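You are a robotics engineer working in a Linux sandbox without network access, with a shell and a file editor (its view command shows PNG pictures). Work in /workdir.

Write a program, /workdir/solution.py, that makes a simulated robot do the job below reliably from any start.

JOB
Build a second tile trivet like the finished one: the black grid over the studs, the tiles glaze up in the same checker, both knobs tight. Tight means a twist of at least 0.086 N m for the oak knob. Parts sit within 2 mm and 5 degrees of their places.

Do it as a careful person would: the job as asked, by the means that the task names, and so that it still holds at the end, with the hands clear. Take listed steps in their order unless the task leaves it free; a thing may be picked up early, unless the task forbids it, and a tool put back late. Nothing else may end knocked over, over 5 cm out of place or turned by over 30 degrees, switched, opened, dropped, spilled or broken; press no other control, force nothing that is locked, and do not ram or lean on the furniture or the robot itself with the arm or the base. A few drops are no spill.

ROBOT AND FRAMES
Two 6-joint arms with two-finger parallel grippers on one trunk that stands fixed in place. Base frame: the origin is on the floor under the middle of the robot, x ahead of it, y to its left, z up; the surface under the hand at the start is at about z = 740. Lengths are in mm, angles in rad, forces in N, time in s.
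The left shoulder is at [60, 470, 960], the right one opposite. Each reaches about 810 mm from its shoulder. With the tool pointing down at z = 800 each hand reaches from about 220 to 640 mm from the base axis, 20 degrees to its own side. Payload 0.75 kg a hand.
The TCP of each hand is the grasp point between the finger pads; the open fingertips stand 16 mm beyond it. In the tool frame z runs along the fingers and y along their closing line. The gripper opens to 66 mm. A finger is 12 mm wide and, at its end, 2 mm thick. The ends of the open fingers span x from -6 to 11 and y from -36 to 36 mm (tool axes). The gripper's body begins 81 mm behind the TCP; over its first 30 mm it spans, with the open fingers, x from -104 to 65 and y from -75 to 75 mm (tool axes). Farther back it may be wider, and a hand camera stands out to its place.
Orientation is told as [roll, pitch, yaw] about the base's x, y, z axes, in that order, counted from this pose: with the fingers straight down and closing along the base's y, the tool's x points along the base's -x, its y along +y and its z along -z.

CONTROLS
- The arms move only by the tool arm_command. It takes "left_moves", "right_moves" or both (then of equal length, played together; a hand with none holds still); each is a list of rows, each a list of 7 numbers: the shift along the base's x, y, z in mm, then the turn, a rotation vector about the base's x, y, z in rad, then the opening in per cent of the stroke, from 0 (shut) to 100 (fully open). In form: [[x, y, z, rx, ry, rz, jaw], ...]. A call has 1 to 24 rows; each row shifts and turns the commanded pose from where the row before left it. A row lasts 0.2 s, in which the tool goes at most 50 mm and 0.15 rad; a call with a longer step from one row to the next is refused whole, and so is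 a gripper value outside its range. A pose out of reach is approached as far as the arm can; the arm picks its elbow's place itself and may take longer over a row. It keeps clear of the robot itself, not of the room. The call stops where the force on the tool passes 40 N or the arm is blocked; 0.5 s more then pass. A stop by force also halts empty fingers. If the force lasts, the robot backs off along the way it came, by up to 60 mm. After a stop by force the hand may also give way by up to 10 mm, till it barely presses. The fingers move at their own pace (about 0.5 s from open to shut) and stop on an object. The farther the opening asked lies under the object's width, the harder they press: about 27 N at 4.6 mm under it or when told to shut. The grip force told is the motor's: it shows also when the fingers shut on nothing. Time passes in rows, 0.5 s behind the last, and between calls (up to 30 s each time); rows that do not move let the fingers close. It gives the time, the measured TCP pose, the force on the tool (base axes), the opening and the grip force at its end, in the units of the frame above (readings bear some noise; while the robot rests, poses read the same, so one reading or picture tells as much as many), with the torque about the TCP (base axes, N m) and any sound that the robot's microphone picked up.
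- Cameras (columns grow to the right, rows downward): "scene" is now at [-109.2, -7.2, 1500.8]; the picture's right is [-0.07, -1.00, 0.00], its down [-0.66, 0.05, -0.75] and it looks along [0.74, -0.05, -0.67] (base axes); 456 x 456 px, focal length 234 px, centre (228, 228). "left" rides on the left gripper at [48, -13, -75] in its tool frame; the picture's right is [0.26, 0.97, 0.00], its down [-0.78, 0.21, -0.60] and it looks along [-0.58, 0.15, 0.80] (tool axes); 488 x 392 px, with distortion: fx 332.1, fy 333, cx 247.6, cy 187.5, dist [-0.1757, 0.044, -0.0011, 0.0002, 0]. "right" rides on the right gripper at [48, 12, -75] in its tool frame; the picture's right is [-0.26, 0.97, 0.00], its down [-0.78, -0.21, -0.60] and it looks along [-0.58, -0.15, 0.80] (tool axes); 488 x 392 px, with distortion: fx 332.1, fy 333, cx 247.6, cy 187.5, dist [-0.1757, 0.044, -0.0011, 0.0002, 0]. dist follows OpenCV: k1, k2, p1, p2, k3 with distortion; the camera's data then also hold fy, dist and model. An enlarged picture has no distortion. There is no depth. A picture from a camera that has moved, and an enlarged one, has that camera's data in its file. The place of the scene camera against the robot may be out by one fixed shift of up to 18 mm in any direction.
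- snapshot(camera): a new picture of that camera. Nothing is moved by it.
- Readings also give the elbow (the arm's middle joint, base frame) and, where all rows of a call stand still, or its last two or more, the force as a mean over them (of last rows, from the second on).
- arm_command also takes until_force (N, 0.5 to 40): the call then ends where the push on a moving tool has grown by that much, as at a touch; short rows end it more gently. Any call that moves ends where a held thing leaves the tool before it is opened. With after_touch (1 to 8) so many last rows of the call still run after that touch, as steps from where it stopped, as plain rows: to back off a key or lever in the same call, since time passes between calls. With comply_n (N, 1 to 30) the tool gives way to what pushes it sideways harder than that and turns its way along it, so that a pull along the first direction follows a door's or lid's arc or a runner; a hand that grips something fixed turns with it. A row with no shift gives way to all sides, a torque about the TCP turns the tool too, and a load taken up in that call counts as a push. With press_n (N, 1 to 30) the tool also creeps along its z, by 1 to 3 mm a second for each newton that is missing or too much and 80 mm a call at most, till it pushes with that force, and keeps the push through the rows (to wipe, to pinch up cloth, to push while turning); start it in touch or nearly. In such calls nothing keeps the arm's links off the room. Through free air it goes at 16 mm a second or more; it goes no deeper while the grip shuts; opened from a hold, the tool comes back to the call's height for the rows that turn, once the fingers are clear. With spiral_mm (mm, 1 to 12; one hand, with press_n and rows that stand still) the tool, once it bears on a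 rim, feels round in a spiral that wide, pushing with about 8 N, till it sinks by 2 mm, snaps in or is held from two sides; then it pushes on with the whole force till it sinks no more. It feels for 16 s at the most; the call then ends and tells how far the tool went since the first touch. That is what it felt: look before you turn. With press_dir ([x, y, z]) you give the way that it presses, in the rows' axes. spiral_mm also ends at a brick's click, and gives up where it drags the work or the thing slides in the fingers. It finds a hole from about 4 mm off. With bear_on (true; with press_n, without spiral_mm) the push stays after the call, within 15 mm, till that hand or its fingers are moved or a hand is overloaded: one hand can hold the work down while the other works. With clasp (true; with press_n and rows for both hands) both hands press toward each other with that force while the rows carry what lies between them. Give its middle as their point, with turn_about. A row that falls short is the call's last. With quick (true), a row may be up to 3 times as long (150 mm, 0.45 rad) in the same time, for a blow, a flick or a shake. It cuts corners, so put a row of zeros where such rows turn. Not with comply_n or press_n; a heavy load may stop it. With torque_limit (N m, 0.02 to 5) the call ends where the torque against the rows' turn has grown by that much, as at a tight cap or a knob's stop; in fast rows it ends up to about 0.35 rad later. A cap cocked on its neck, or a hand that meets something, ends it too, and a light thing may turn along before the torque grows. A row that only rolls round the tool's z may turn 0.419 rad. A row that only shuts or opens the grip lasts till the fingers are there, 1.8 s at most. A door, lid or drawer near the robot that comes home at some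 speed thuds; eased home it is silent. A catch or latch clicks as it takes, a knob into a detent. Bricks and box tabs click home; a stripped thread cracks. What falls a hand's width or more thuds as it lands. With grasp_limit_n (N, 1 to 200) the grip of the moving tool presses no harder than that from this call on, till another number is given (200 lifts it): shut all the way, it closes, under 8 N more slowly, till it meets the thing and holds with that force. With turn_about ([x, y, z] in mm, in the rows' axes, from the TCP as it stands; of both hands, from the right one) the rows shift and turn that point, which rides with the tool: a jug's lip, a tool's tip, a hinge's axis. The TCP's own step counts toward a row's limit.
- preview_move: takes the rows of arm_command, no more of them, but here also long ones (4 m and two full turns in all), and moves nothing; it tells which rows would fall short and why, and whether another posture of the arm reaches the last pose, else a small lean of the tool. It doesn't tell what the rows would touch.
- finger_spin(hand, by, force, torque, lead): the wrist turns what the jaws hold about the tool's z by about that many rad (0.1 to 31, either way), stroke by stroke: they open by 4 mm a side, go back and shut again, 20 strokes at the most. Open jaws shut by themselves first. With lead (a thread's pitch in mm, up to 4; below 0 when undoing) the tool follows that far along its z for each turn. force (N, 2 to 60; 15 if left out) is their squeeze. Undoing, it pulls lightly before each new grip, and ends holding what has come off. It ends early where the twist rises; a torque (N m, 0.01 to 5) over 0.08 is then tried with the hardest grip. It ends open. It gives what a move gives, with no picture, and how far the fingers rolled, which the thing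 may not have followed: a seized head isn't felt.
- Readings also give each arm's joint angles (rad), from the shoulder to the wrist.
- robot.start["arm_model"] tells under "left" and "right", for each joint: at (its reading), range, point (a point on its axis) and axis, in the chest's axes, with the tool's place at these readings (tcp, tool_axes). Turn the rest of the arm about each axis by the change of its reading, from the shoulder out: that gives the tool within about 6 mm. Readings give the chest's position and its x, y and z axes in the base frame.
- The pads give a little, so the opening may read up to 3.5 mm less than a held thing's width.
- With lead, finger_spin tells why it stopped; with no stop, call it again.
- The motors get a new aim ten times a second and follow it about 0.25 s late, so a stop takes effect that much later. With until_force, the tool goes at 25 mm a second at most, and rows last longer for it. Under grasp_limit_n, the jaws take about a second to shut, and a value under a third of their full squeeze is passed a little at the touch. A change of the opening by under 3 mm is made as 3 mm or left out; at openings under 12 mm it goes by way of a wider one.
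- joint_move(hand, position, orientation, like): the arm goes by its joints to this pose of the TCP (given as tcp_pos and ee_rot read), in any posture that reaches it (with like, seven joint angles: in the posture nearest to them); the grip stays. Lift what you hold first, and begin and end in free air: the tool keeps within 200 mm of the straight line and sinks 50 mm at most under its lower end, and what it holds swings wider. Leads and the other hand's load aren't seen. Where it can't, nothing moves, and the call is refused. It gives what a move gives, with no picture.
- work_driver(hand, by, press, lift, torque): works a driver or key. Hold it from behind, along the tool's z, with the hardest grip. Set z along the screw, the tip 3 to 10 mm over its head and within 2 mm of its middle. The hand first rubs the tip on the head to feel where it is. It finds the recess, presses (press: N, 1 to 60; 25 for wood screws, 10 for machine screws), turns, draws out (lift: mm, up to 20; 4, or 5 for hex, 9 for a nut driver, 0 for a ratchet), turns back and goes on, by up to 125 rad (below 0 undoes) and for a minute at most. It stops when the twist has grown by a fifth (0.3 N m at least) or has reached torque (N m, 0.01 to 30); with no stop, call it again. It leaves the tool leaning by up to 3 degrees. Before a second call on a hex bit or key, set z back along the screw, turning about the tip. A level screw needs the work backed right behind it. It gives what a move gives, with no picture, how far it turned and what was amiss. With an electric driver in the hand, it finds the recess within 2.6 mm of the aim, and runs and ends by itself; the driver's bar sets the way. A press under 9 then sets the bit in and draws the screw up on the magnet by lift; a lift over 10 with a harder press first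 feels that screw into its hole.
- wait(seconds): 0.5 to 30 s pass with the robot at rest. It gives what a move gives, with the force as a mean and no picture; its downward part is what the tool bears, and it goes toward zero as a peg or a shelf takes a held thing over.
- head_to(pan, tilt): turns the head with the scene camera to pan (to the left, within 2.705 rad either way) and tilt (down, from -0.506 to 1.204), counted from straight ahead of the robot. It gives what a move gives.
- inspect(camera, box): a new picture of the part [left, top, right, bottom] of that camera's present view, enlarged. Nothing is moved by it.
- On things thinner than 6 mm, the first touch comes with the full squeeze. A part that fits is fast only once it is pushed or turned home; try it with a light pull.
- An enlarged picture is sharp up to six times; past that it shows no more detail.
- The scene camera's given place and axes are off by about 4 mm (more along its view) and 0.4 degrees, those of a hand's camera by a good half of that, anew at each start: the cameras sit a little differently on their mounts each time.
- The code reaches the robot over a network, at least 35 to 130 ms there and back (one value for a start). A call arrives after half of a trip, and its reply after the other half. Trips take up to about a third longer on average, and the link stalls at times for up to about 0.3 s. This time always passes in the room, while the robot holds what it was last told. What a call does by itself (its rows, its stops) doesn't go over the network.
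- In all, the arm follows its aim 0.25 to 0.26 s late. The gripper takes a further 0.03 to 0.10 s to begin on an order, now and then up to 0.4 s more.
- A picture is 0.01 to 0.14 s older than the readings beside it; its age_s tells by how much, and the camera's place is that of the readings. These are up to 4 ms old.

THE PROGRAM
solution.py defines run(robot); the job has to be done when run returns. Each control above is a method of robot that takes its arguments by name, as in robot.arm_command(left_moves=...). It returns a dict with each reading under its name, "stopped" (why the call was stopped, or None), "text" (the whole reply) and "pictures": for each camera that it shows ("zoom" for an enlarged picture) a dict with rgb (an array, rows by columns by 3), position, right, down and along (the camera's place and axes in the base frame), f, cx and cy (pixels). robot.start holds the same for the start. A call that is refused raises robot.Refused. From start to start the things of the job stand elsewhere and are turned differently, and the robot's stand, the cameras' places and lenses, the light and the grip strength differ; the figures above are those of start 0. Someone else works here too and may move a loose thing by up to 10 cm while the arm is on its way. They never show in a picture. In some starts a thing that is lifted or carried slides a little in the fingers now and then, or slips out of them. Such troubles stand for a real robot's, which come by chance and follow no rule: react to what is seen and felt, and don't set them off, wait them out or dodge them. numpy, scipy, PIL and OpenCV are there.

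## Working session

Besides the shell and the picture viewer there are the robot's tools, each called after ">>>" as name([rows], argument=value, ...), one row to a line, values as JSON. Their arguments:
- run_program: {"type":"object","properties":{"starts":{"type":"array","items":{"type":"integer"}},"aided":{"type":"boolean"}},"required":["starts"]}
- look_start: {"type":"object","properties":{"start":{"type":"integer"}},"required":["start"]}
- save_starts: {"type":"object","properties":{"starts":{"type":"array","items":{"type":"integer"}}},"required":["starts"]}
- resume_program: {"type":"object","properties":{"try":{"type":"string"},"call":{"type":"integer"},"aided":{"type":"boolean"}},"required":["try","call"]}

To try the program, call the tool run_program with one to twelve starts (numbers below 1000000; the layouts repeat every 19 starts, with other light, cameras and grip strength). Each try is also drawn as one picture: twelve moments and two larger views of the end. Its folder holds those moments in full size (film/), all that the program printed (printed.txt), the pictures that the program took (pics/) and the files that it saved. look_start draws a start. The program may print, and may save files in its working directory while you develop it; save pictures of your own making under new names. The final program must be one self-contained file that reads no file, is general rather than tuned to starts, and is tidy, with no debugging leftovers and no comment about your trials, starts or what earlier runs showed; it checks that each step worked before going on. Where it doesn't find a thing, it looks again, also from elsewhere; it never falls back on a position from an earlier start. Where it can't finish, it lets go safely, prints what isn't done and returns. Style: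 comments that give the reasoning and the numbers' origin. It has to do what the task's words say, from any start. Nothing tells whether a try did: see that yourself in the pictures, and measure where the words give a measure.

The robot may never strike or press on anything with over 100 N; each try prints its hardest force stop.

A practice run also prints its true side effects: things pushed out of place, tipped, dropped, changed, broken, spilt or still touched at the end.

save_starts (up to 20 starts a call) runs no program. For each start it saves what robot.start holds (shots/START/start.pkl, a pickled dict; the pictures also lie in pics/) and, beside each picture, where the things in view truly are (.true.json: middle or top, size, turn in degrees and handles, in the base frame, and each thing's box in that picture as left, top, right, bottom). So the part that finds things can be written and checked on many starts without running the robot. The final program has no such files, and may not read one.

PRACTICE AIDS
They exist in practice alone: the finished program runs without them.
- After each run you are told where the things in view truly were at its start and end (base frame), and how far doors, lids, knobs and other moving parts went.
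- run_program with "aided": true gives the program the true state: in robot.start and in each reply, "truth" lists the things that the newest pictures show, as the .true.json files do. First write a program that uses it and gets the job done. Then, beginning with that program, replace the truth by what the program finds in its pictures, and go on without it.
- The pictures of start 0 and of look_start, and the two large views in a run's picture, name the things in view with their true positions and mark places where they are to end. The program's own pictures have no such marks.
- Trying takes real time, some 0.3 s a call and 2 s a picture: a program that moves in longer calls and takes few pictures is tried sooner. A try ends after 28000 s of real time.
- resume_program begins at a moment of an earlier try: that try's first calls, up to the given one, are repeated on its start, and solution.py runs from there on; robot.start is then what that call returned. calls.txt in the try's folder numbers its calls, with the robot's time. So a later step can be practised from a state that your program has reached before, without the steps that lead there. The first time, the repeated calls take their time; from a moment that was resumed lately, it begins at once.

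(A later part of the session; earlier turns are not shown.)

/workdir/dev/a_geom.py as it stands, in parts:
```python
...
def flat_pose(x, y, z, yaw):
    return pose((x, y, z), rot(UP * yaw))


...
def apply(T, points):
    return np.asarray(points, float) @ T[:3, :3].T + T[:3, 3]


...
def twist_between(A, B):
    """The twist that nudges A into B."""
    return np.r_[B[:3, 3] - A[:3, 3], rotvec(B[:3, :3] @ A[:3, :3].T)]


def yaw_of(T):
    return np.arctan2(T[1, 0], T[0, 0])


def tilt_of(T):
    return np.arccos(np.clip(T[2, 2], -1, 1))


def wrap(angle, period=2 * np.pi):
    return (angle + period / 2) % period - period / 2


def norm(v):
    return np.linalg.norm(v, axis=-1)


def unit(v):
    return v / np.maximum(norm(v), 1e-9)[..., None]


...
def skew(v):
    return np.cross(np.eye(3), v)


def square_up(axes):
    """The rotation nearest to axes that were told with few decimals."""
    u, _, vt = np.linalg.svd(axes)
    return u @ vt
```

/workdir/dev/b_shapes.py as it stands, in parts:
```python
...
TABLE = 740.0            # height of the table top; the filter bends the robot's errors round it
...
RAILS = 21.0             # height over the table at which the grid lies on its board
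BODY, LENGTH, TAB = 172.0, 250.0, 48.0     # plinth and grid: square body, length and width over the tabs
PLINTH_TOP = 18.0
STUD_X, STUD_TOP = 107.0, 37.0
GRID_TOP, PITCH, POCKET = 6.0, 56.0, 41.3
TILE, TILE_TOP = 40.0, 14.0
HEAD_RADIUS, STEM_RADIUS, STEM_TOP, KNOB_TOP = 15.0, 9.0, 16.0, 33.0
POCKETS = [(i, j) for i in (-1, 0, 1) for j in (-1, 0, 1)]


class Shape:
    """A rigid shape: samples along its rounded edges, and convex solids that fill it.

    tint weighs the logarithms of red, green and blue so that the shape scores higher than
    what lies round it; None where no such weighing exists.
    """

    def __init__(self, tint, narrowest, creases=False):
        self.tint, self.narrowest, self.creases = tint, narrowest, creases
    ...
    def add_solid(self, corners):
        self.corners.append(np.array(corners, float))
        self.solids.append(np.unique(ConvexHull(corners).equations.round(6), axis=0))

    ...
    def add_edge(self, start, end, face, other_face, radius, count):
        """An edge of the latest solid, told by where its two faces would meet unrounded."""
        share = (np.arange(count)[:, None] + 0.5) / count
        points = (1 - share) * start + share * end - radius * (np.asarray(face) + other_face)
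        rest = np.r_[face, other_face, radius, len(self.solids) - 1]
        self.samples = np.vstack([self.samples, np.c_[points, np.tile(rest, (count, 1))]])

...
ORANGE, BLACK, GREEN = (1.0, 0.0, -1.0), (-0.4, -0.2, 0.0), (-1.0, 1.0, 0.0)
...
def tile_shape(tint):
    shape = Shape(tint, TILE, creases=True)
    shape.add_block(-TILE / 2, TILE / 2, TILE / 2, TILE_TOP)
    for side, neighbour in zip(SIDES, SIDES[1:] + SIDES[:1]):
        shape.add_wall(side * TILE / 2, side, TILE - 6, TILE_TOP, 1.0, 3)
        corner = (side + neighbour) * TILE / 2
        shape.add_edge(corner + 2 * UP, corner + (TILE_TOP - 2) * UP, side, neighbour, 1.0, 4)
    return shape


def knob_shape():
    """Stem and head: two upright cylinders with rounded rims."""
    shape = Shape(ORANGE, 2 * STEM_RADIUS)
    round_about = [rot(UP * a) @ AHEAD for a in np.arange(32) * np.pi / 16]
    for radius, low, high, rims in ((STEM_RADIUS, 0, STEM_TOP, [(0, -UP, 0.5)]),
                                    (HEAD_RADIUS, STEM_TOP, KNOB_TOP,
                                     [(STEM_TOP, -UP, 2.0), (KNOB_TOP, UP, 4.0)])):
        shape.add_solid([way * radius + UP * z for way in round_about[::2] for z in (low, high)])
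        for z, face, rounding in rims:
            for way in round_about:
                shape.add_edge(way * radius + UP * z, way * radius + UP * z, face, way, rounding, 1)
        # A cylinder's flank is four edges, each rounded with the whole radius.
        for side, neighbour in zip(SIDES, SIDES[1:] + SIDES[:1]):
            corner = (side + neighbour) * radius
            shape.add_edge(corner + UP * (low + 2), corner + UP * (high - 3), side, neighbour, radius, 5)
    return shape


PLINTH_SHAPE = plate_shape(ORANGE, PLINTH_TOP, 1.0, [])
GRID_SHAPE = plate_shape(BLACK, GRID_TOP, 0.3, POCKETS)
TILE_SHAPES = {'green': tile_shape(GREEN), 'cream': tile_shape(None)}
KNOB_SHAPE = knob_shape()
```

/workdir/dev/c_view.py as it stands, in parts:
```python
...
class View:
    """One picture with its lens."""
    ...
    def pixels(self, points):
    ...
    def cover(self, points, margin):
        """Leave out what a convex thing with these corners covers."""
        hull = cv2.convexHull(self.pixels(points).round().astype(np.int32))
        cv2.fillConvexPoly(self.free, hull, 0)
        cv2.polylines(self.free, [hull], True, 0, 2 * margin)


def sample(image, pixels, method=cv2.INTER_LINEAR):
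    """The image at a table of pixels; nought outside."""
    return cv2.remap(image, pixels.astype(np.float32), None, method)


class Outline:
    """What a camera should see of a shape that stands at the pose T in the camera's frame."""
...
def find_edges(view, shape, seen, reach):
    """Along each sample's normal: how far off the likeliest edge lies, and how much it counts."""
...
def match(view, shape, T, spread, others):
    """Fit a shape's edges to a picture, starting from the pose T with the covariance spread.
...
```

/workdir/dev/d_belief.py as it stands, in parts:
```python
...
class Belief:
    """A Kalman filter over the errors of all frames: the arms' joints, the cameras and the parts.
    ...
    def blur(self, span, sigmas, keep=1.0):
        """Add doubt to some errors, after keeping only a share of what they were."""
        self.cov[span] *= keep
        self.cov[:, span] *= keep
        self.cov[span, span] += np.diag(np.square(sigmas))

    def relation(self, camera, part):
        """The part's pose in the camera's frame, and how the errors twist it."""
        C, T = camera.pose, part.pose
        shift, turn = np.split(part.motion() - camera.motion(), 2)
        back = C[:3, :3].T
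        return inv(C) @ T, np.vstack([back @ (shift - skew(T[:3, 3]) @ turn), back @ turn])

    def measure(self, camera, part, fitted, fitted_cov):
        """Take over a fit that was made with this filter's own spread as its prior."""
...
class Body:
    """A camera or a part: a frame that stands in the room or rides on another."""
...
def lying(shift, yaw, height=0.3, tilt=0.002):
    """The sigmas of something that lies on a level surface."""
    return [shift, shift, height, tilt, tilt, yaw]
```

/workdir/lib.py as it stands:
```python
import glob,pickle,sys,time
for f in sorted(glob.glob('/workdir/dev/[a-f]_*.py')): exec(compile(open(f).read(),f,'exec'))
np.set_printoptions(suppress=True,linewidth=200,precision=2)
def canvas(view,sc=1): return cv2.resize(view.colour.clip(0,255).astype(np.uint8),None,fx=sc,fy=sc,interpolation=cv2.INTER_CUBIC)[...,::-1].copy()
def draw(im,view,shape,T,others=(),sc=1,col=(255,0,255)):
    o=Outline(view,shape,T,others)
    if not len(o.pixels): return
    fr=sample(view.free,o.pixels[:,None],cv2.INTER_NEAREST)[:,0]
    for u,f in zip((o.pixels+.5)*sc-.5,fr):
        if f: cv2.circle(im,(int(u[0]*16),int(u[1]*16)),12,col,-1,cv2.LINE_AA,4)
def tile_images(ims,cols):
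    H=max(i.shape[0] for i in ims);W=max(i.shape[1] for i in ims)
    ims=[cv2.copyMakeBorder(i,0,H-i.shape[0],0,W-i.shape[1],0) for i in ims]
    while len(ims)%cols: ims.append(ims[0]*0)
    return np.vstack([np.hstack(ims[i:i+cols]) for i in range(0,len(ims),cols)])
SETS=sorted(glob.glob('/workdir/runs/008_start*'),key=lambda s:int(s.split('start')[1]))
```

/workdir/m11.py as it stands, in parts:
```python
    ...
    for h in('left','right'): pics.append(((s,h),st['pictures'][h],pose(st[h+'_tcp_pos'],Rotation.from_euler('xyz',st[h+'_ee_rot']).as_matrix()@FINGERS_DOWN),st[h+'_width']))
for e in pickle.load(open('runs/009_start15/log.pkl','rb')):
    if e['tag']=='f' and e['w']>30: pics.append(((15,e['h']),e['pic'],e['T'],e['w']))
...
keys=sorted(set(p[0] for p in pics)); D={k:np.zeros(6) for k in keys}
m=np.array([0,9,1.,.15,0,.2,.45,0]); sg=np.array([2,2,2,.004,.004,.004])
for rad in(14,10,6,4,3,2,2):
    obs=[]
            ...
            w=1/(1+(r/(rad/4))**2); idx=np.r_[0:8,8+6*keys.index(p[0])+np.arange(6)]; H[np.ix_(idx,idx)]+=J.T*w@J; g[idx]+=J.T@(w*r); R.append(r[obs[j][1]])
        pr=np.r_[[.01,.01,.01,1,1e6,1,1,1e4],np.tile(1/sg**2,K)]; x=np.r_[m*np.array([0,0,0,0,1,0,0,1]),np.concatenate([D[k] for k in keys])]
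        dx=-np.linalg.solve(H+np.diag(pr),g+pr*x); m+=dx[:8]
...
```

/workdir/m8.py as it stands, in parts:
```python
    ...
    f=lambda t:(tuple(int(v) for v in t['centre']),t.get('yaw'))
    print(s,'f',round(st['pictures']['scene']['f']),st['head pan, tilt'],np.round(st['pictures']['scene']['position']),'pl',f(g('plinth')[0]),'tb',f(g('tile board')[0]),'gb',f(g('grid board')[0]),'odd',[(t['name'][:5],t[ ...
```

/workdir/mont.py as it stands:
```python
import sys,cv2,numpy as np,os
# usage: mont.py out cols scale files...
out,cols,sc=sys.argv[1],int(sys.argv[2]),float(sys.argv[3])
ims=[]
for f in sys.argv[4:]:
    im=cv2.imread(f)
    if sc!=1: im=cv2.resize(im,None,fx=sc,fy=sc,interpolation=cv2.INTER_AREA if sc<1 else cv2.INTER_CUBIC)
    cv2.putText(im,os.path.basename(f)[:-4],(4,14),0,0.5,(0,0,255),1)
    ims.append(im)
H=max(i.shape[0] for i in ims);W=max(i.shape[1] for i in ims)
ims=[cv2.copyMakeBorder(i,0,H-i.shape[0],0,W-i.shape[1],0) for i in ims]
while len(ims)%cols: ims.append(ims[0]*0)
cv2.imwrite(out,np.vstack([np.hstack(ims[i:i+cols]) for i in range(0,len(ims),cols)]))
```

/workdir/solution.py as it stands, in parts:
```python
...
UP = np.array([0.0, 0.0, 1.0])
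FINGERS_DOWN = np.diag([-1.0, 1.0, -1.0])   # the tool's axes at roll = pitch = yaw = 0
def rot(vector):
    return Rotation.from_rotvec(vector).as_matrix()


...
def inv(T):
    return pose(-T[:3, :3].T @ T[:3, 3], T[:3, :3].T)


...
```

View /workdir/v/a.png

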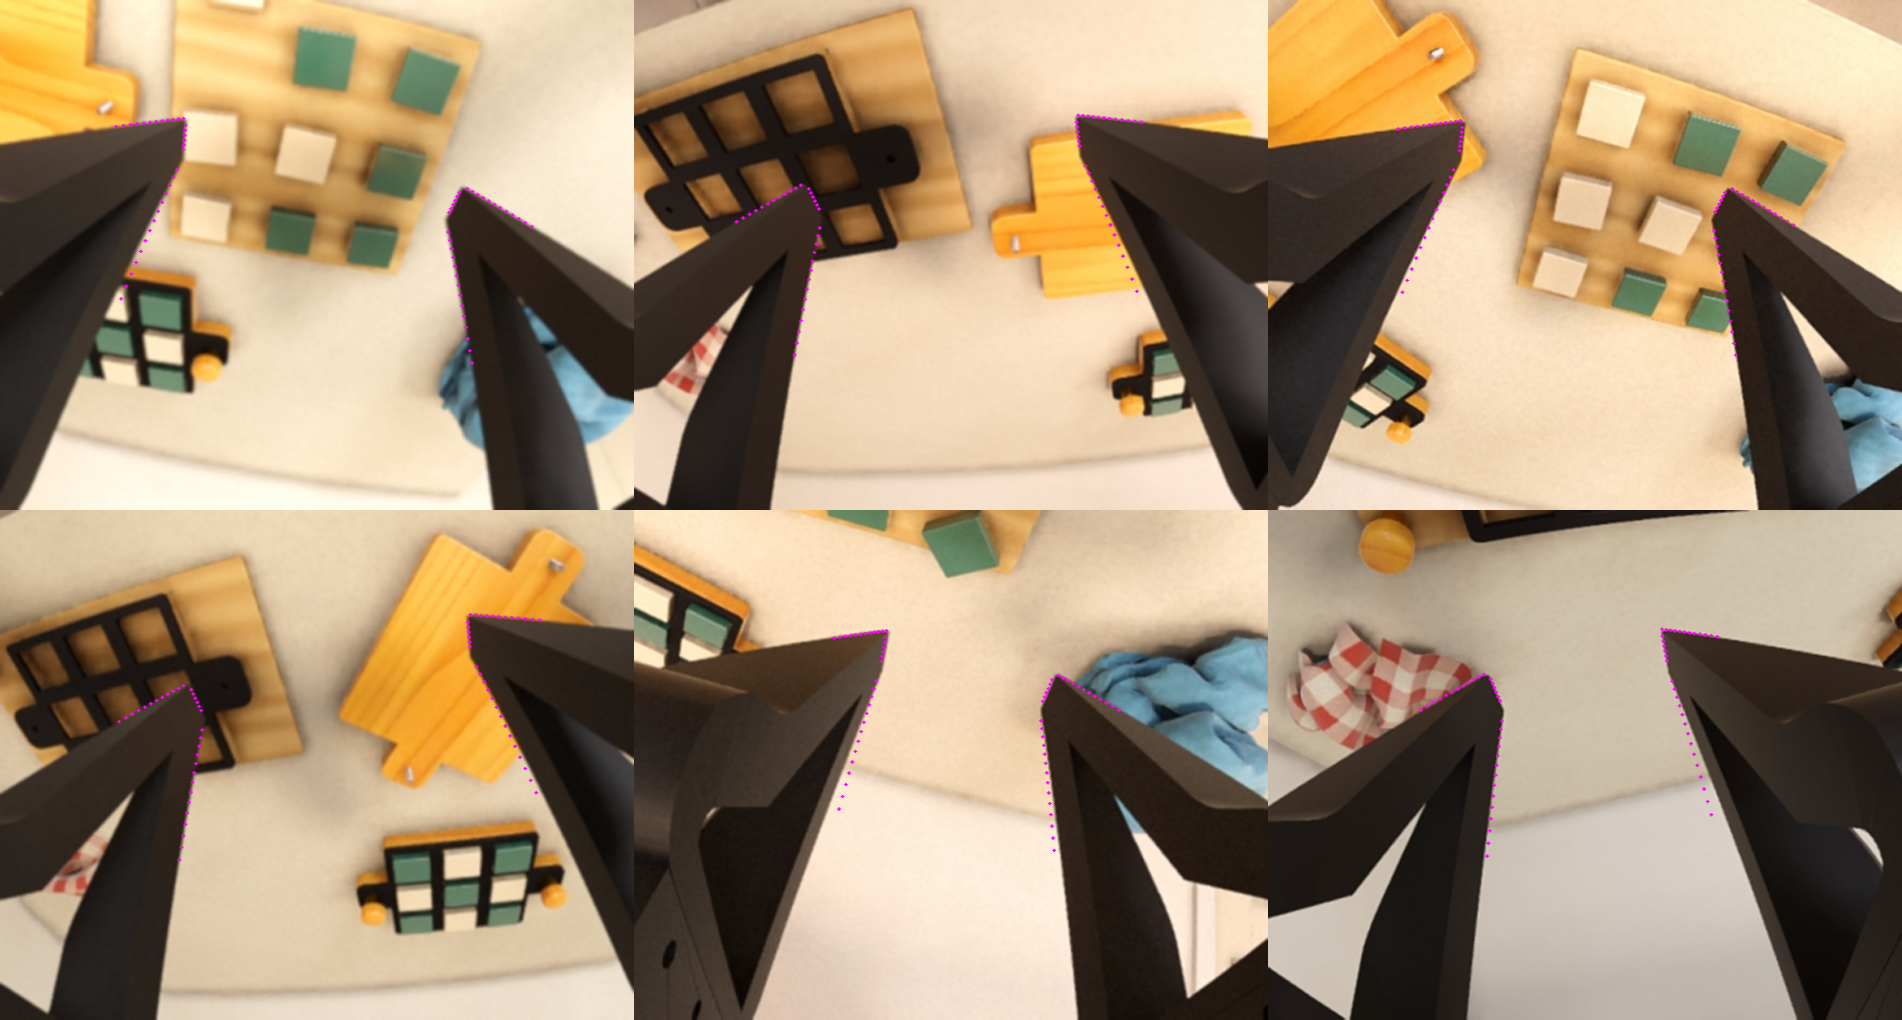

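```bash
cd /workdir && sed -i 's/\[.01,.01,.01,1,1e6,1,1,1e4\]/[.01,.01,.01,1,1,1,1,1]/; s/m\*np.array(\[0,0,0,0,1,0,0,1\])/m*np.array([0,0,0,0,0,0,0,1])/; s/m=np.array(\[0,9,1.,.15,0,.2,.45,0\])/m=np.array([0,9,1.,.2,0.05,.2,.45,0])/; s/for rad in(14,10,6,4,3,2,2)/for rad in(14,10,10,6,6,4,3,2,2)/' m11.py && python3 m11.py
```

```text
14 [-1.363, 8.612, 1.638, 0.339, 0.09, 0.21, 0.407, -0.009] 0.14135631292258788 0.9193196685564762
10 [-1.315, 8.626, 1.728, 0.345, 0.092, 0.209, 0.406, -0.018] 0.11837993217780018 0.9448482257374946
10 [-1.33, 8.655, 1.624, 0.344, 0.092, 0.209, 0.405, -0.012] 0.11815728302581889 0.9458422174840085
6 [-1.296, 8.647, 1.716, 0.348, 0.093, 0.206, 0.415, -0.025] 0.11002002777335775 0.9590163934426229
6 [-1.297, 8.652, 1.718, 0.348, 0.094, 0.207, 0.413, -0.03] 0.10635237980902319 0.9620198532585239
4 [-1.298, 8.634, 1.775, 0.351, 0.094, 0.204, 0.421, -0.027] 0.09854032322951886 0.972101133391456
3 [-1.313, 8.573, 1.945, 0.351, 0.095, 0.203, 0.422, -0.02] 0.09924457403203613 0.9733041575492342
2 [-1.341, 8.502, 2.128, 0.353, 0.095, 0.202, 0.427, -0.004] 0.09692376576642692 0.9755030621172354
2 [-1.345, 8.495, 2.155, 0.353, 0.095, 0.202, 0.426, -0.002] 0.10051903742457177 0.9742245522062036
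left [ 0.25 -0.6   0.04  0.79 -0.11 -0.97] [1.79 1.45 2.36 1.44 0.93 2.11]
right [-0.25  0.29  0.59 -0.09  0.22 -0.2 ] [1.72 1.4  1.91 1.34 0.85 1.31]
```

```bash
cd /workdir && python3 - <<'E'
s=open('dev/b_shapes.py').read()
s=s.replace('''PLINTH_SHAPE = plate''','''def finger_section(opening, side, back):
    """Corners of a finger's cross-section, so far back from its tip, in the tool's frame."""
    far, near = -1.35 - 0.353 * back, 8.5 + 0.202 * back
    inner, outer = opening / 2 + 0.095 * back, opening / 2 + 2.15 + 0.426 * back
    return np.array([(x, side * y, FINGERTIP[2] - back)
                     for x, y in ((far, inner), (near, inner), (near, outer), (far, outer))])


def fingers_shape(opening):
    """The last 24 mm of both fingers, where their edges are straight."""
    shape = Shape(BLACK, 10.0)
    for side in (-1, 1):
        tip, root = finger_section(opening, side, 0), finger_section(opening, side, 24)
        shape.add_solid(np.vstack([tip, root]))
        faces = [-side * unit(np.cross(root[k] - tip[k], tip[k - 1] - tip[k])) for k in range(4)]
        for k in range(4):
            shape.add_edge(0.9 * tip[k] + 0.1 * root[k], root[k], faces[k], faces[k - 3], 0.0, 12)
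        shape.add_edge(tip[0] + AHEAD, tip[1] - AHEAD, faces[1], UP, 0.0, 8)
    return shape


PLINTH_SHAPE = plate''')
s=s.replace('''POCKETS = [''','''FINGERTIP = np.array([3.6, 0.0, 16.0])     # middle between the fingers' ends, in the tool's frame
POCKETS = [''')
open('dev/b_shapes.py','w').write(s)
E
cat > dev/e_arm.py <<'E'
# ---------------------------------------------------------------- an arm

JOINTS = [0, 1, 3, 4, 5, 6]     # the readings list a seventh joint that never moves
OPEN = 66.0
# Friction lets each motor's aim move by about so much (rad) to either side before its joint follows.
PLAY = np.array([2.5, 11.0, 7.0, 1.5, 1.5, 1.5]) / 1000
# The share of a joint's error (rad) that changes with the posture.
PASSING = np.array([1.5, 2.5, 2.5, 3.0, 3.0, 3.0]) / 1000


class Trouble(Exception):
    """A step did not work."""


class Arm:
    """One arm with its gripper and camera. Poses are true ones, as far as the filter knows them."""

    def __init__(self, robot, belief, side):
        self.robot, self.belief, self.side = robot, belief, side
        model, chest = robot.start['arm_model'][side], np.array(robot.start['chest position'])
        self.zero, self.limits = np.array(model['at'])[JOINTS], np.array(model['range'])[JOINTS]
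        self.pivots, self.axes = np.array(model['point'])[JOINTS] + chest, unit(np.array(model['axis'])[JOINTS])
        self.home = pose(model['tcp'] + chest, square_up(np.array(model['tool_axes']).T))
        self.steady, self.passing = np.zeros(6), np.zeros(6)
        self.span = belief.add(self, np.r_[[0.03] * 6, PASSING])
        self.joints = self.zero
        self.read(robot.start)
        self.aim, self.heading = self.joints.copy(), np.zeros(6)
        self.sag = np.array([0.0, -15.0, -6.0, 0.0, 0.0, 0.0]) / 1000     # aim less joint, mid-play
        self.jaw = OPEN
        self.mount = inv(self.reading) @ View(robot.start['pictures'][side]).told
        self.camera = Body(belief, self.mount, [2.0] * 3 + [0.003] * 3, self)

    # ---- kinematics

    def forward(self, joints):
        """The tool's pose, and its twist for a turn of each joint."""
        T, axes, pivots = np.eye(4), [], []
        for axis, pivot, turn in zip(self.axes, self.pivots, rot(self.axes * (joints - self.zero)[:, None])):
            axes.append(T[:3, :3] @ axis)
            pivots.append(apply(T, pivot))
            T = T @ pose(pivot - turn @ pivot, turn)
        T = T @ self.home
        return T, np.hstack([np.cross(axes, T[:3, 3] - pivots), axes]).T

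    def inverse(self, T, near):
        """The joints next to near that bring the tool to T; None where there are none."""
        joints = np.array(near, float)
        for _ in range(40):
            at, slope = self.forward(joints)
            step = np.linalg.lstsq(slope, twist_between(at, T), rcond=1e-7)[0]
            joints += step * min(1.0, 0.4 / max(abs(step).max(), 1e-12))
            if abs(step).max() < 1e-5:
                return joints if norm(twist_between(at, T)) < 0.1 else None
        return None

    # ---- as a frame in the filter

    @property
    def offsets(self):
        return self.steady + self.passing

    @property
    def pose(self):
        return self.forward(self.joints + self.offsets)[0]

    @property
    def position(self):
        return self.pose[:3, 3]

    def correct(self, errors):
        self.steady, self.passing = self.steady + errors[:6], self.passing + errors[6:]

    def motion(self):
        T, slope = self.forward(self.joints + self.offsets)
        slope[:3] += skew(T[:3, 3]) @ slope[3:]
        motion = np.zeros((6, len(self.belief.cov)))
        motion[:, self.span] = np.hstack([slope, slope])
        return motion

    # ---- readings and pictures

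    def read(self, reply):
        side = self.side
        self.width, self.force = reply[side + '_width'], np.array(reply[side + '_ft_force'])
        axes = Rotation.from_euler('xyz', reply[side + '_ee_rot']).as_matrix() @ FINGERS_DOWN
        self.take_reading(pose(reply[side + '_tcp_pos'], axes), np.array(reply[side + '_joint angles'])[JOINTS])

    def take_reading(self, T, rough):
        # The pose is told more finely than the joints are.
        joints = self.inverse(T, rough)
        joints = rough if joints is None else joints
        way = norm(joints - self.joints)
        keep = np.exp(-way / 0.8 - 0.04 * min(1.0, way / 0.003))
        self.passing *= keep
        self.belief.blur(slice(self.span.start + 6, self.span.stop), PASSING * np.sqrt(1 - keep ** 2), keep)
        self.reading, self.joints = T, joints

    def adopt(self, picture):
        view = View(picture)
        self.take_reading(view.told @ inv(self.mount), self.joints)
        return view

    def cover_fingers(self, view):
        into = inv(self.camera.local)
        for side in (-1, 1):
            finger = [finger_section(self.width, side, back) for back in (0, 15, 30, 45, 55, 62)]
            knuckle = [(x, side * (self.width / 2 + y), z) for x in (-25, 0, 27) for y in (4, 20, 45)
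                       for z in (-30, -50)]
            for corners in (np.vstack(finger), knuckle):
                view.cover(apply(into, corners), round(view.focal[0] / 90))
        return view

    def fit_fingers(self, view):
        """Place the camera against the fingers; tells how well their edges matched."""
        T, slope = self.belief.relation(self.camera, self)
        fitted, cov, support = match(view, fingers_shape(self.width), T, slope @ self.belief.cov @ slope.T, [])
        if support > 0.6:
            self.belief.measure(self.camera, self, fitted, cov)
        return support


E
cat > t1.py <<'E'
from lib import *
class R: pass
def build(L,rng):
    r=R(); r.start=L[0].get('start',L[0].get('read',L[0])); B=Belief(); A={h:Arm(r,B,h) for h in('left','right')}
    return r,B,A
def things(truth,B,rng):
    T=[]
    for t in truth:
        n=t['name']; x,y,z=t['centre']; yaw=np.radians(t.get('yaw',0))
        if n=='bare oak plinth': b=Body(B,flat_pose(x,y,TABLE,yaw),lying(3,.02),None,PLINTH_SHAPE)
        elif n=='black tile grid': b=Body(B,flat_pose(x,y,TABLE+RAILS,yaw),lying(3,.02,1),None,GRID_SHAPE)
        elif n in('green tile','cream tile'): b=Body(B,flat_pose(x,y,z-7,yaw),lying(3,.05,*((2,.3) if t['tilt']>2 else ())),None,TILE_SHAPES[n[:5]])
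        elif n=='oak knob': b=Body(B,flat_pose(x,y,740 if z<760 else 749,0),lying(3,.01),None,KNOB_SHAPE)
        else: continue
        b.name=n; b.true=t; b.T0=b.local.copy(); T.append(b)
    return T
def replay(s,show=False):
    L=pickle.load(open(s+'/log.pkl','rb')); rng=np.random.default_rng(0); r,B,A=build(L,rng)
    truth=[e for e in L if e['tag']=='s'][0]['truth']; T=things(truth,B,rng); ims=[]; out=[]
    for h,a in A.items(): out.append(f"{h[0]}f{a.fit_fingers(View(r.start['pictures'][h])):.2f}")
    cam=None
    for e in L:
        if 'pic' not in e or e['tag']=='s': continue
        if e['cam']=='scene':
            v=View(e['pic'])
            if cam is None: cam=Body(B,v.told,[10]*3+[.006]*3)
            c=cam
            if e['tag']=='wide' and not hasattr(cam,'ok'):
                w=[View(q['pic']) for q in L if q['tag']=='plinth' and q['cam']=='scene'][0]; f=T[0].fit(w,c,T); B.measure(c,T[0],*f[:2]); cam.ok=1
        else:
            a=A[e['cam']]; a.read(e['read']); v=a.cover_fingers(a.adopt(e['pic'])); c=a.camera
        im=canvas(v); im[v.free==0]//=2; o=[]
        order=sorted(T,key=lambda b:(b.shape not in(PLINTH_SHAPE,GRID_SHAPE),norm(b.position-c.position)))
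        for b in order:
            P=inv(c.pose)@b.pose; u=v.pixels(P[:3,3])
            if not(0<u[0]<v.free.shape[1] and 0<u[1]<v.free.shape[0]) or (e['cam']!='scene' and P[2,3]>300): continue
            f,cov,sup=b.fit(v,c,T); d=twist_between(P,f)
            if sup>.5: B.measure(c,b,f,cov)
            draw(im,v,b.shape,f,[(q.shape,inv(c.pose)@q.pose) for q in T if q is not b],col=(255,0,255) if sup>.5 else (0,0,255))
            o.append(f"{b.name.split()[-1][0] if 'tile'!=b.name.split()[-1] else b.name[0].upper()}{sup:.2f}/{norm(d[:3]):.1f}")
        if show: print(e['cam'],e['tag'],' '.join(o))
        ims.append(im)
    E=np.array([np.r_[(b.position-b.T0[:3,3]),np.degrees(wrap(yaw_of(b.pose)-yaw_of(b.T0)))] for b in T])
    print(s[9:],out,'mean',E.mean(0),'std',E.std(0),'L',(A['left'].steady*1e3).round(),'R',(A['right'].steady*1e3).round())
    if show: cv2.imwrite('v/a.png',tile_images(ims,5)); print(E.T); print([round(np.degrees(tilt_of(b.pose))) for b in T])
    return T,A,B,cam
if __name__=='__main__':
    t=time.time()
    if len(sys.argv)>1: replay('/workdir/runs/008_start'+sys.argv[1],True)
    else:
        for s in SETS: replay(s)
    print(time.time()-t)
E
python3 -c "
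import pickle
L=pickle.load(open('runs/008_start0/log.pkl','rb')); print(L[0].keys())"; python3 t1.py 0
```

```text
dict_keys(['tag', 'start'])
scene wide C0.90/4.3 G0.81/2.3 G0.83/1.8 C0.95/1.1 C0.90/0.7 G0.82/1.7 C0.91/1.0 G0.90/2.2 G0.90/2.6
scene wide p0.88/0.6 C0.90/0.1 C0.94/0.2
scene wide g0.99/4.0 k0.61/2.4 k0.66/2.0
scene plinth p0.86/0.7
scene grid g0.94/0.2 k0.69/0.5
scene tile board C0.93/2.5 G0.72/0.5 G0.64/0.5 C0.96/0.3 C0.97/0.4 G0.73/0.5 C0.91/0.4 G0.89/0.4 G0.80/0.4
left plinth p0.96/2.4 C0.62/1.1 C0.64/0.8
left plinth p0.95/1.1 C0.44/0.7 C0.53/1.2
left tile C1.00/2.9 G0.79/2.1 C0.79/2.4 G0.00/0.0 C0.68/0.3 G0.71/0.3 C0.84/0.4 G0.62/0.3 G0.72/0.4
left tile C0.81/3.8 G0.74/1.0
left tile C0.78/2.6 C0.79/0.9 G0.52/0.9 G0.81/0.8 C0.48/0.1 G0.69/0.2
left tile G0.77/2.2 G0.59/0.3 C0.61/0.4 C0.00/0.0 G0.74/0.3 G0.75/0.2 C0.64/0.1 G0.69/0.2
right plinth p0.91/7.1
right grid g0.92/3.6
right grid g0.96/0.9 k0.63/0.9 k0.00/0.0
right knob g0.85/2.0 k0.62/0.7 k0.62/1.0
right knob k0.76/3.2
runs/008_start0 ['lf0.98', 'rf0.81'] mean [0.98 0.29 0.05 0.45] std [1.04 2.31 0.49 0.28] L [-4. -4.  5. 16. -3. 30.] R [ 30.  -8.  14. -78. -23. -22.]
[[ 0.59 -0.67  0.21  2.52  0.08  0.55  1.55  0.97  2.73  1.53  2.38 -0.15  0.49]
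 [-1.6  -3.23  2.1  -0.02  0.45  0.65  2.64  1.31  2.63  1.72  3.58 -3.59 -2.83]
 [ 1.25  0.89 -0.01 -0.04 -0.54 -0.18 -0.38  0.24 -0.38  0.19  0.03 -0.12 -0.29]
 [ 0.27  0.38  0.37  0.13  0.93  0.54  0.78  0.26  0.73  0.23  0.88  0.14  0.16]]
[0, 0, 0, 25, 0, 0, 0, 0, 0, 0, 0, 0, 0]
1.7318036556243896
```

View /workdir/v/a.png

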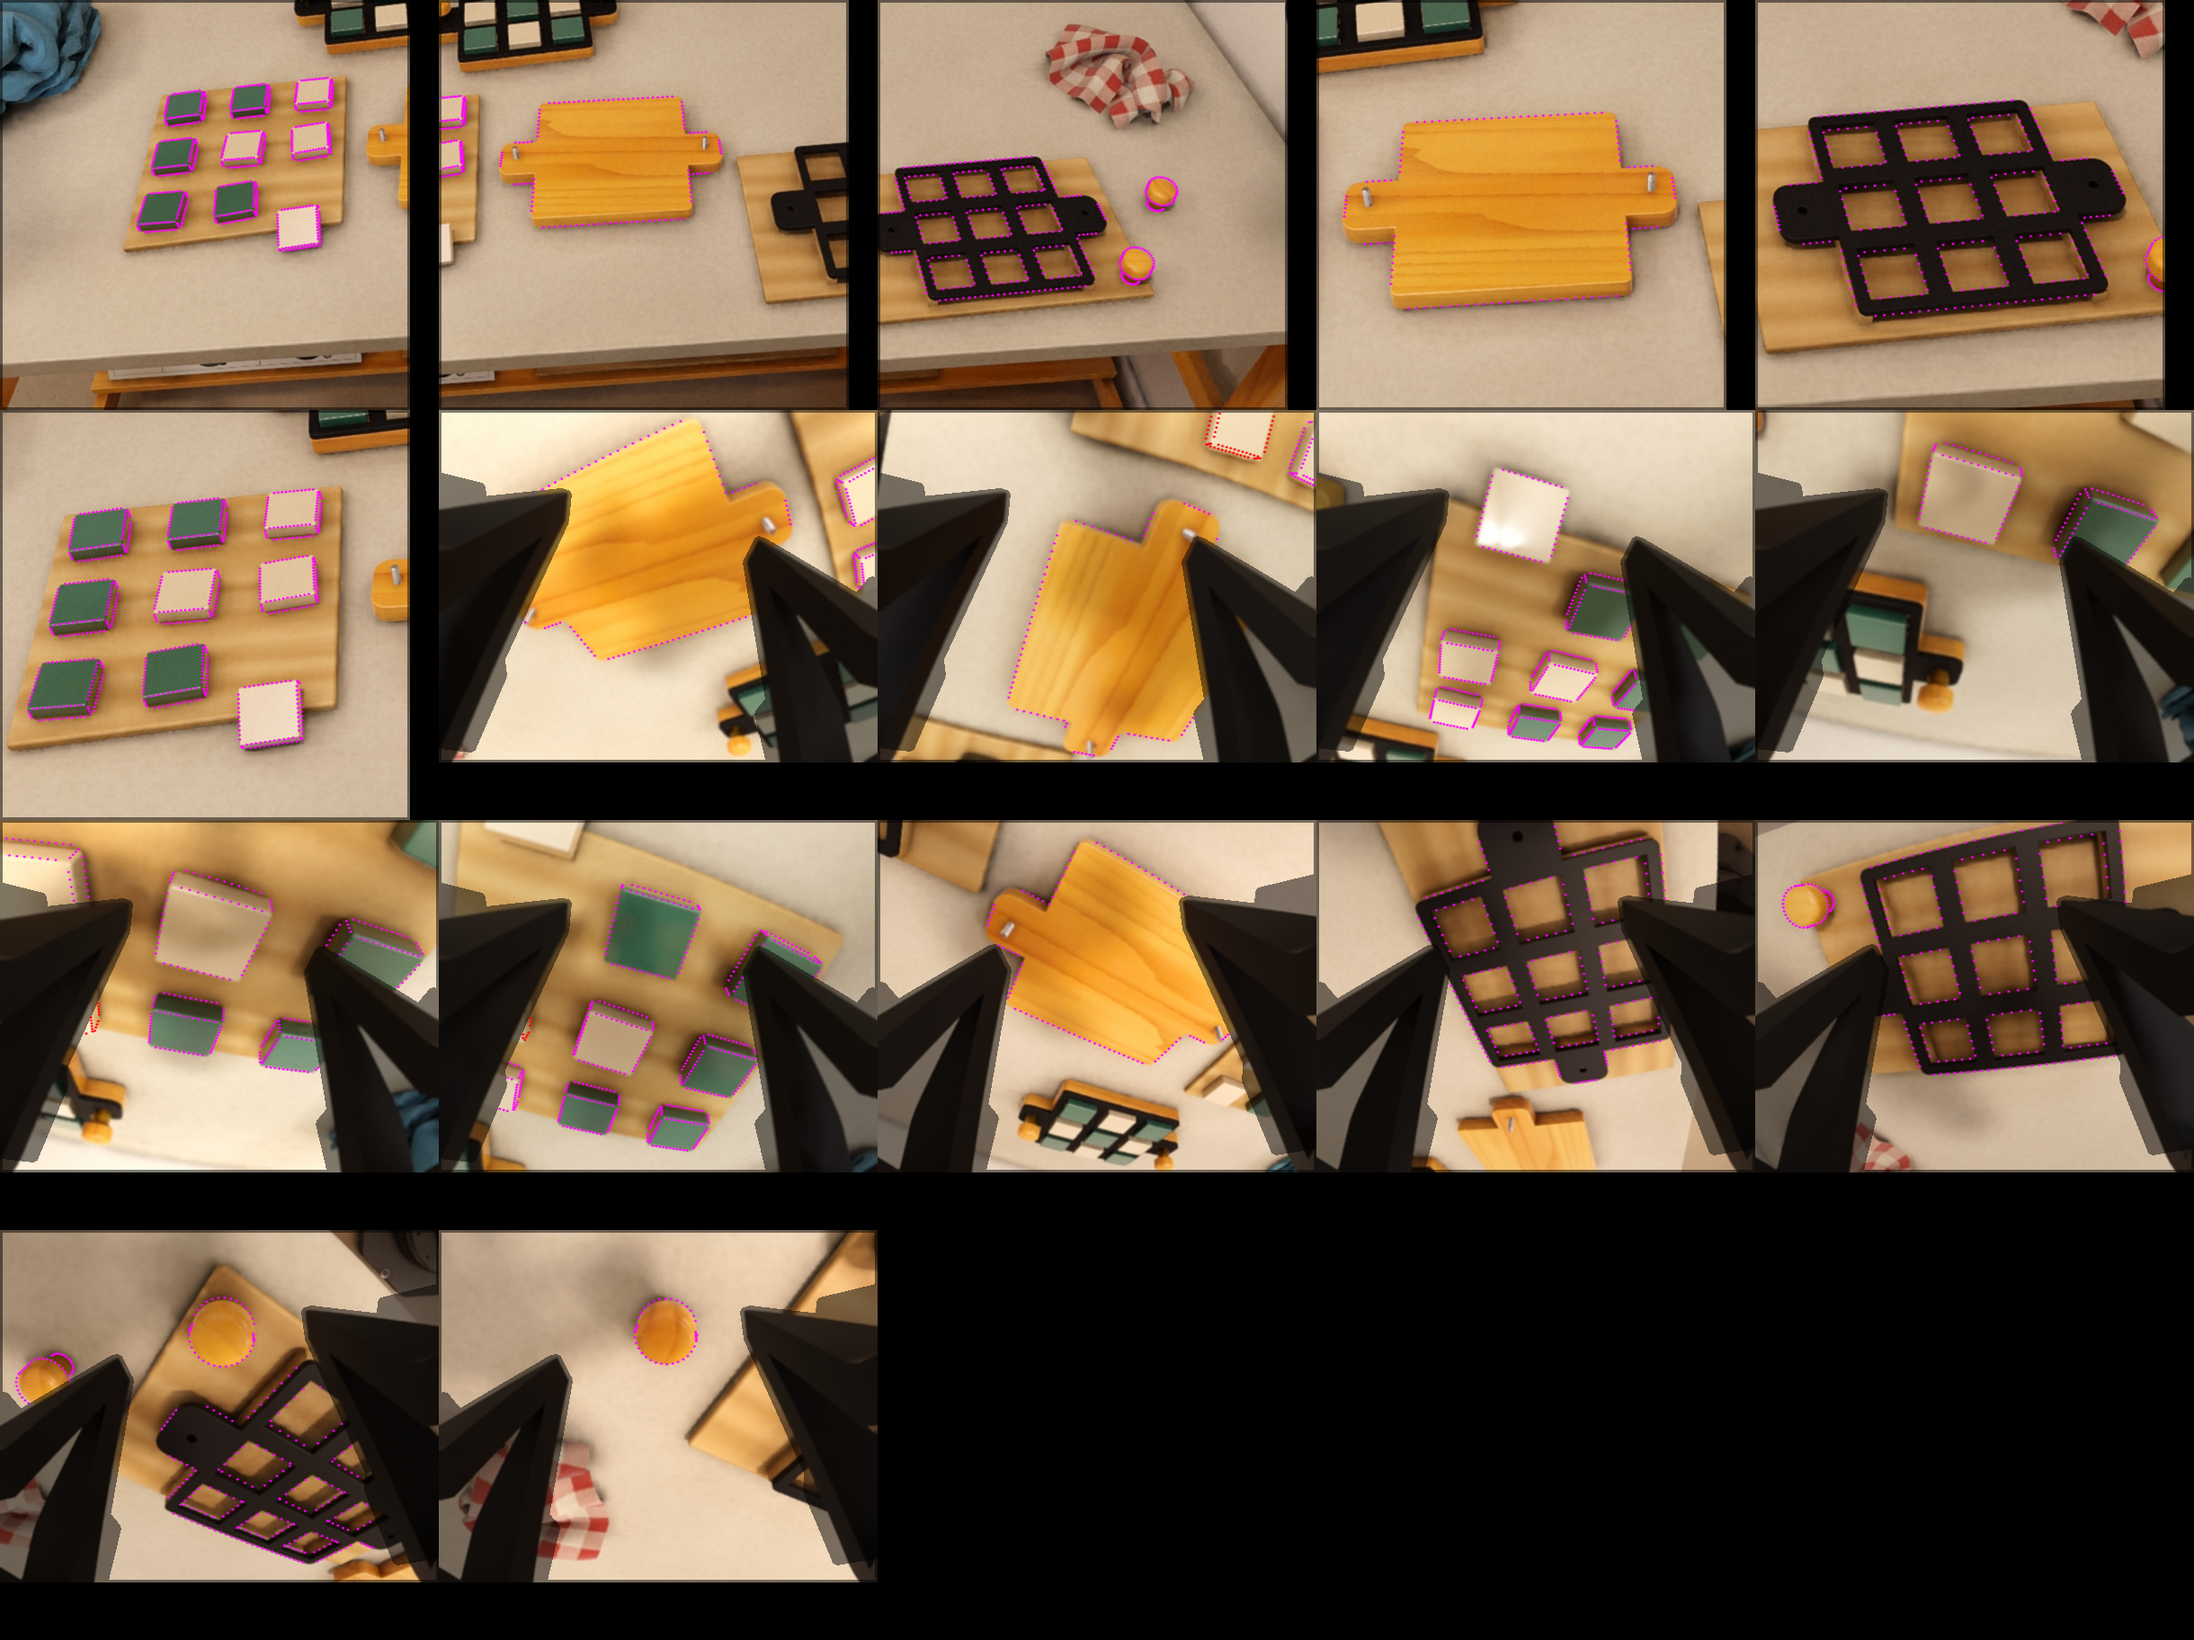

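```bash
cd /workdir && python3 t1.py
```

```text
runs/008_start0 ['lf0.98', 'rf0.81'] mean [0.98 0.29 0.05 0.45] std [1.04 2.31 0.49 0.28] L [-4. -4.  5. 16. -3. 30.] R [ 30.  -8.  14. -78. -23. -22.]
runs/008_start2 ['lf1.00', 'rf0.83'] mean [ 3.95  1.12 -0.05  0.06] std [1.78 1.75 0.46 0.33] L [-14.  -7.   4.  27. -10. -47.] R [ -6.  -4.  -1.  11. -14. -32.]
runs/008_start3 ['lf1.00', 'rf0.86'] mean [3.58 0.57 0.05 0.57] std [0.87 1.96 0.32 0.34] L [-16. -27.  24.  70. -37.   5.] R [ -5. -13.  15.  -4. -38.   5.]
runs/008_start5 ['lf1.00', 'rf0.93'] mean [ 1.6   1.    0.15 -0.01] std [2.25 3.45 0.48 0.44] L [ 12. -14.  22. -21. -43. -41.] R [ -1. -17.  23. -16. -27. -37.]
runs/008_start6 ['lf0.98', 'rf0.62'] mean [-0.41  0.51 -0.28  0.39] std [1.22 2.34 1.37 0.51] L [-8. -5.  8. 11. -2. 53.] R [-9. 12. -5.  5. 15. 47.]
runs/008_start7 ['lf0.99', 'rf0.87'] mean [0.69 2.42 0.08 0.18] std [0.84 1.26 0.48 0.5 ] L [  2.   2.  -9. -25.  12. -16.] R [ -2. -18.  16.  22. -22. -36.]
runs/008_start9 ['lf1.00', 'rf0.92'] mean [-2.59  2.89  0.13  0.46] std [1.91 1.82 0.69 0.25] L [-13.   8. -21.  -4.  69. -36.] R [-14. -15.  10.  45.  -7. -41.]
runs/008_start10 ['lf1.00', 'rf0.86'] mean [-0.28  1.4  -0.04 -0.01] std [1.67 1.82 0.48 0.58] L [ 17.  10. -18. -55.  26. -37.] R [ 12.  -5.   5. -25.  -2. -69.]
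runs/008_start14 ['lf1.00', 'rf0.79'] mean [-1.16  1.13 -0.08  0.33] std [1.18 1.24 0.49 0.37] L [-16.   5. -11.  17.  33. -12.] R [-11.  -7.  -3.  16.  32. -82.]
runs/008_start15 ['lf1.00', 'rf0.89'] mean [ 1.44 -0.88  0.12  0.29] std [0.88 1.59 0.59 0.44] L [ -9. -16.  24.  46. -34. -11.] R [-11.  -7.   2.   3.   8.  37.]
runs/008_start17 ['lf1.00', 'rf0.74'] mean [ 1.34 -0.14  0.07  0.5 ] std [1.95 1.49 0.44 0.47] L [-6. -9.  7. 21. -9. 32.] R [-33.  -0.   9.  80.  -6.  43.]
runs/008_start56 ['lf0.96', 'rf0.80'] mean [ 0.95  0.26 -0.02  0.01] std [2.6  1.84 0.31 0.2 ] L [ 10.   3.  -6. -32.   1.  33.] R [ 11.  -2.   4. -48.   2.  31.]
18.4142849445343
```

```bash
cd /workdir && cat > t2.py <<'E'
from t1 import *
import lib, re
src=open('dev/b_shapes.py').read()
def shapes(**ch):
    s=src; g=dict(vars(lib))
    head,tail=s.split('class Shape:'); exec(head,g)
    for k,v in ch.items():
        if k in g: g[k]=g[k]+v
        else:
            a,b={'PR':('PLINTH_TOP, 1.0','PLINTH_TOP, 1.0+%g'),'GR':('GRID_TOP, 0.3','GRID_TOP, 0.3+%g'),'TR':('TILE_TOP, 1.0','TILE_TOP, 1.0+%g'),'TV':('neighbour, 1.0','neighbour, 1.0+%g'),'K1':('-UP, 2.0','-UP, 2.0+%g'),'K2':('UP, 4.0','UP, 4.0+%g')}[k]
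            assert a in tail; tail=tail.replace(a,b%v)
    exec('class Shape:'+tail,g); return {'p':g['PLINTH_SHAPE'],'g':g['GRID_SHAPE'],'G':g['TILE_SHAPES']['green'],'C':g['TILE_SHAPES']['cream'],'k':g['KNOB_SHAPE']}
PAR={'p':['BODY','LENGTH','TAB','PLINTH_TOP','PR'],'g':['BODY','LENGTH','TAB','GRID_TOP','PITCH','POCKET'],'G':['TILE','TILE_TOP','TR','TV'],'C':['TILE','TILE_TOP','TR','TV'],'k':['HEAD_RADIUS','STEM_RADIUS','STEM_TOP','KNOB_TOP','K1','K2']}
S0=shapes(); SD={k:shapes(**{k:-1e-3}) for k in set(sum(PAR.values(),[]))}
cols=[(o,k) for o in PAR for k in PAR[o]]+[('b',c) for c in('scene','hand')]
H=np.zeros((len(cols),)*2); G=np.zeros(len(cols))
key=lambda b:{'bare':'p','blac':'g','gree':'G','crea':'C','oak ':'k'}[b.name[:4]]
for s in SETS:
    L=pickle.load(open(s+'/log.pkl','rb')); r,B,A=build(L,None); T=things([e for e in L if e['tag']=='s'][0]['truth'],B,None); cam=None
    T=[b for b in T]
    for h,a in A.items(): a.fit_fingers(View(r.start['pictures'][h]))
    for b in T:
        if b.true['tilt']<2 and b.true.get('tilt',0)<2: b.put(b.T0,lying(1.5,.01,.2))
    rows=[]; N=len(B.cov)+6; views=[]
    for e in L:
        if 'pic' not in e or e['tag'] in('s',): continue
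        if e['cam']=='scene':
            v=View(e['pic'])
            if cam is None:
                cam=Body(B,v.told,[10]*3+[.006]*3); w=[View(q['pic']) for q in L if q['tag']=='plinth' and q['cam']=='scene'][0]; f=T[0].fit(w,cam,T); B.measure(cam,T[0],*f[:2])
            c=cam
        else:
            a=A[e['cam']]; a.read(e['read']); v=a.cover_fingers(a.adopt(e['pic'])); c=a.camera
        seen=[]
        for b in sorted(T,key=lambda b:(b.shape not in(PLINTH_SHAPE,GRID_SHAPE),norm(b.position-c.position))):
            P=inv(c.pose)@b.pose; u=v.pixels(P[:3,3])
            if not(0<u[0]<v.free.shape[1] and 0<u[1]<v.free.shape[0]) or (e['cam']!='scene' and P[2,3]>300): continue
            f,cov,sup=b.fit(v,c,T)
            if sup>.5: B.measure(c,b,f,cov); seen.append(b)
        views.append((v,c.pose,e['cam'],[(b,inv(c.pose)@b.pose) for b in seen]))
    # batch: per-view camera twist (free; shared for scene), per-thing twist with prior at truth
    nv=len(views); n=len(cols); M=n+6*len(T)+6*nv; h=np.zeros((M,M)); g=np.zeros(M)
    for i,b in enumerate(T):
        sg=np.array([.3,.3,.15,.001,.001,.005]) if b.true['tilt']<2 else np.array([3,3,3,.3,.3,.3]); d=twist_between(b.pose,b.T0)*(b.true['tilt']<2); j=n+6*i
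        if key(b)=='g': sg[2]=1
        h[j:j+6,j:j+6]+=np.diag(1/sg**2); g[j:j+6]+=d/sg**2
    for vi,(v,C,cn,seen) in enumerate(views):
        j0=n+6*len(T)+6*(0 if cn=='scene' else vi); k=n+6*len(T)+6*vi; h[k:k+6,k:k+6]+=np.diag([.01]*3+[100]*3)
        for b,P in seen:
            o=key(b); ot=[(q.shape,inv(C)@q.pose) for q in T if q is not b]; O=Outline(v,S0[o],P,ot); off,w,fr=find_edges(v,S0[o],O,1.5); J=np.zeros((len(off),M)); ok=True
            for kk in PAR[o]:
                O2=Outline(v,SD[kk][o],P,ot)
                if len(O2.pixels)!=len(off): ok=False;break
                J[:,cols.index((o,kk))]=dot(O2.pixels-O.pixels,O.normal)/-1e-3
            if not ok or abs(J).max()>50: continue
            io=(sample(v.colour,(O.pixels-2*O.normal)[:,None])-sample(v.colour,(O.pixels+2*O.normal)[:,None]))[:,0].mean(1); J[:,cols.index(('b','scene' if cn=='scene' else 'hand'))]=np.tanh(io/40)
            Rw=np.kron(np.eye(2),C[:3,:3].T); j=n+6*T.index(b); J[:,j:j+6]=O.slope@Rw; J[:,j0:j0+6]=np.c_[O.slope[:,:3],np.cross(O.lever+P[:3,3],O.slope[:,:3])]
            w=w*np.where(O.rim,1,.3)/(1+(off/.8)**2)*min(1,30/fr.sum())/.25; h+=J.T*w@J; g+=J.T@(w*off)
    Sx=np.linalg.solve(h[n:,n:],h[n:,:n]); H+=h[:n,:n]-h[:n,n:]@Sx; G+=g[:n]-Sx.T@g[n:]
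Cv=np.linalg.inv(H+np.eye(len(cols))*.3); x=Cv@G
print(' | '.join(f'{c[0]}.{c[1]} {getattr(lib,c[1],0)+v:.2f}±{sd:.2f}' for c,v,sd in zip(cols,x,np.sqrt(np.diag(Cv)))))
E
python3 t2.py
```

```text
p.BODY 171.43±0.07 | p.LENGTH 250.63±0.15 | p.TAB 47.75±0.09 | p.PLINTH_TOP 19.80±0.22 | p.PR 2.21±0.21 | g.BODY 171.61±0.09 | g.LENGTH 250.83±0.18 | g.TAB 47.91±0.12 | g.GRID_TOP 5.57±0.08 | g.PITCH 56.12±0.03 | g.POCKET 41.33±0.05 | G.TILE 39.44±0.04 | G.TILE_TOP 13.38±0.07 | G.TR 0.24±0.09 | G.TV 0.02±0.09 | C.TILE 39.53±0.04 | C.TILE_TOP 13.13±0.06 | C.TR -0.46±0.08 | C.TV 0.02±0.09 | k.HEAD_RADIUS 14.79±0.02 | k.STEM_RADIUS 8.79±0.05 | k.STEM_TOP 16.21±0.38 | k.KNOB_TOP 32.60±0.38 | k.K1 -0.58±0.53 | k.K2 1.59±0.55 | b.scene 0.04±0.01 | b.hand 0.08±0.02
```

```bash
cd /workdir && python3 mont.py v/a.png 4 1.0 v/d18/015_tz_left.png v/d18/005_gz_right.png v/d18/007_gz_right.png v/d18/009_gz_right.png v/d18/011_gz_right.png v/d18/013_gz_right.png v/d18/002_z_scene.png v/d18/003_z_scene.png; python3 -c "
import json,glob
T=json.load(open(glob.glob('shots/0/pics/*scene.true.json')[0])); T=T if isinstance(T,list) else T['things']
seen=set()
for t in T:
    if t['name'] not in seen: seen.add(t['name']); print({k:v for k,v in t.items() if k not in('box',)})
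"
```

```text
{'name': 'bare oak plinth', 'centre': [530.0, 25.0, 758.0], 'size': [250.0, 172.0, 37.0], 'yaw': -90.0, 'tilt': 0, 'foot_top_z': [740.0, 777.0]}
{'name': 'black tile grid', 'centre': [435.0, -271.0, 764.0], 'size': [250.0, 172.0, 6.0], 'yaw': -88.0, 'tilt': 0, 'foot_top_z': [761.0, 767.0]}
{'name': 'green tile', 'centre': [450.0, 355.0, 756.0], 'size': [40.0, 40.0, 14.0], 'yaw': -89.0, 'tilt': 0, 'foot_top_z': [749.0, 763.0]}
{'name': 'cream tile', 'centre': [421.0, 211.0, 754.0], 'size': [40.0, 40.0, 14.0], 'yaw': -174.0, 'tilt': 23, 'foot_top_z': [740.0, 768.0]}
{'name': 'oak knob', 'centre': [367.0, -406.0, 765.0], 'size': [30.0, 30.0, 33.0], 'yaw': -88.0, 'tilt': 0, 'foot_top_z': [749.0, 782.0]}
{'name': 'tile board', 'centre': [530.0, 288.0, 744.0], 'size': [220.0, 220.0, 9.0], 'yaw': -85.0, 'tilt': 0, 'foot_top_z': [740.0, 749.0]}
{'name': 'grid board', 'centre': [435.0, -271.0, 750.0], 'size': [300.0, 190.0, 21.0], 'yaw': -88.0, 'tilt': 0, 'foot_top_z': [740.0, 761.0]}
{'name': 'finished tile trivet', 'centre': [788.0, 142.0, 769.0], 'size': [250.0, 172.0, 58.0], 'yaw': -84.0, 'tilt': 0, 'foot_top_z': [740.0, 798.0]}
```

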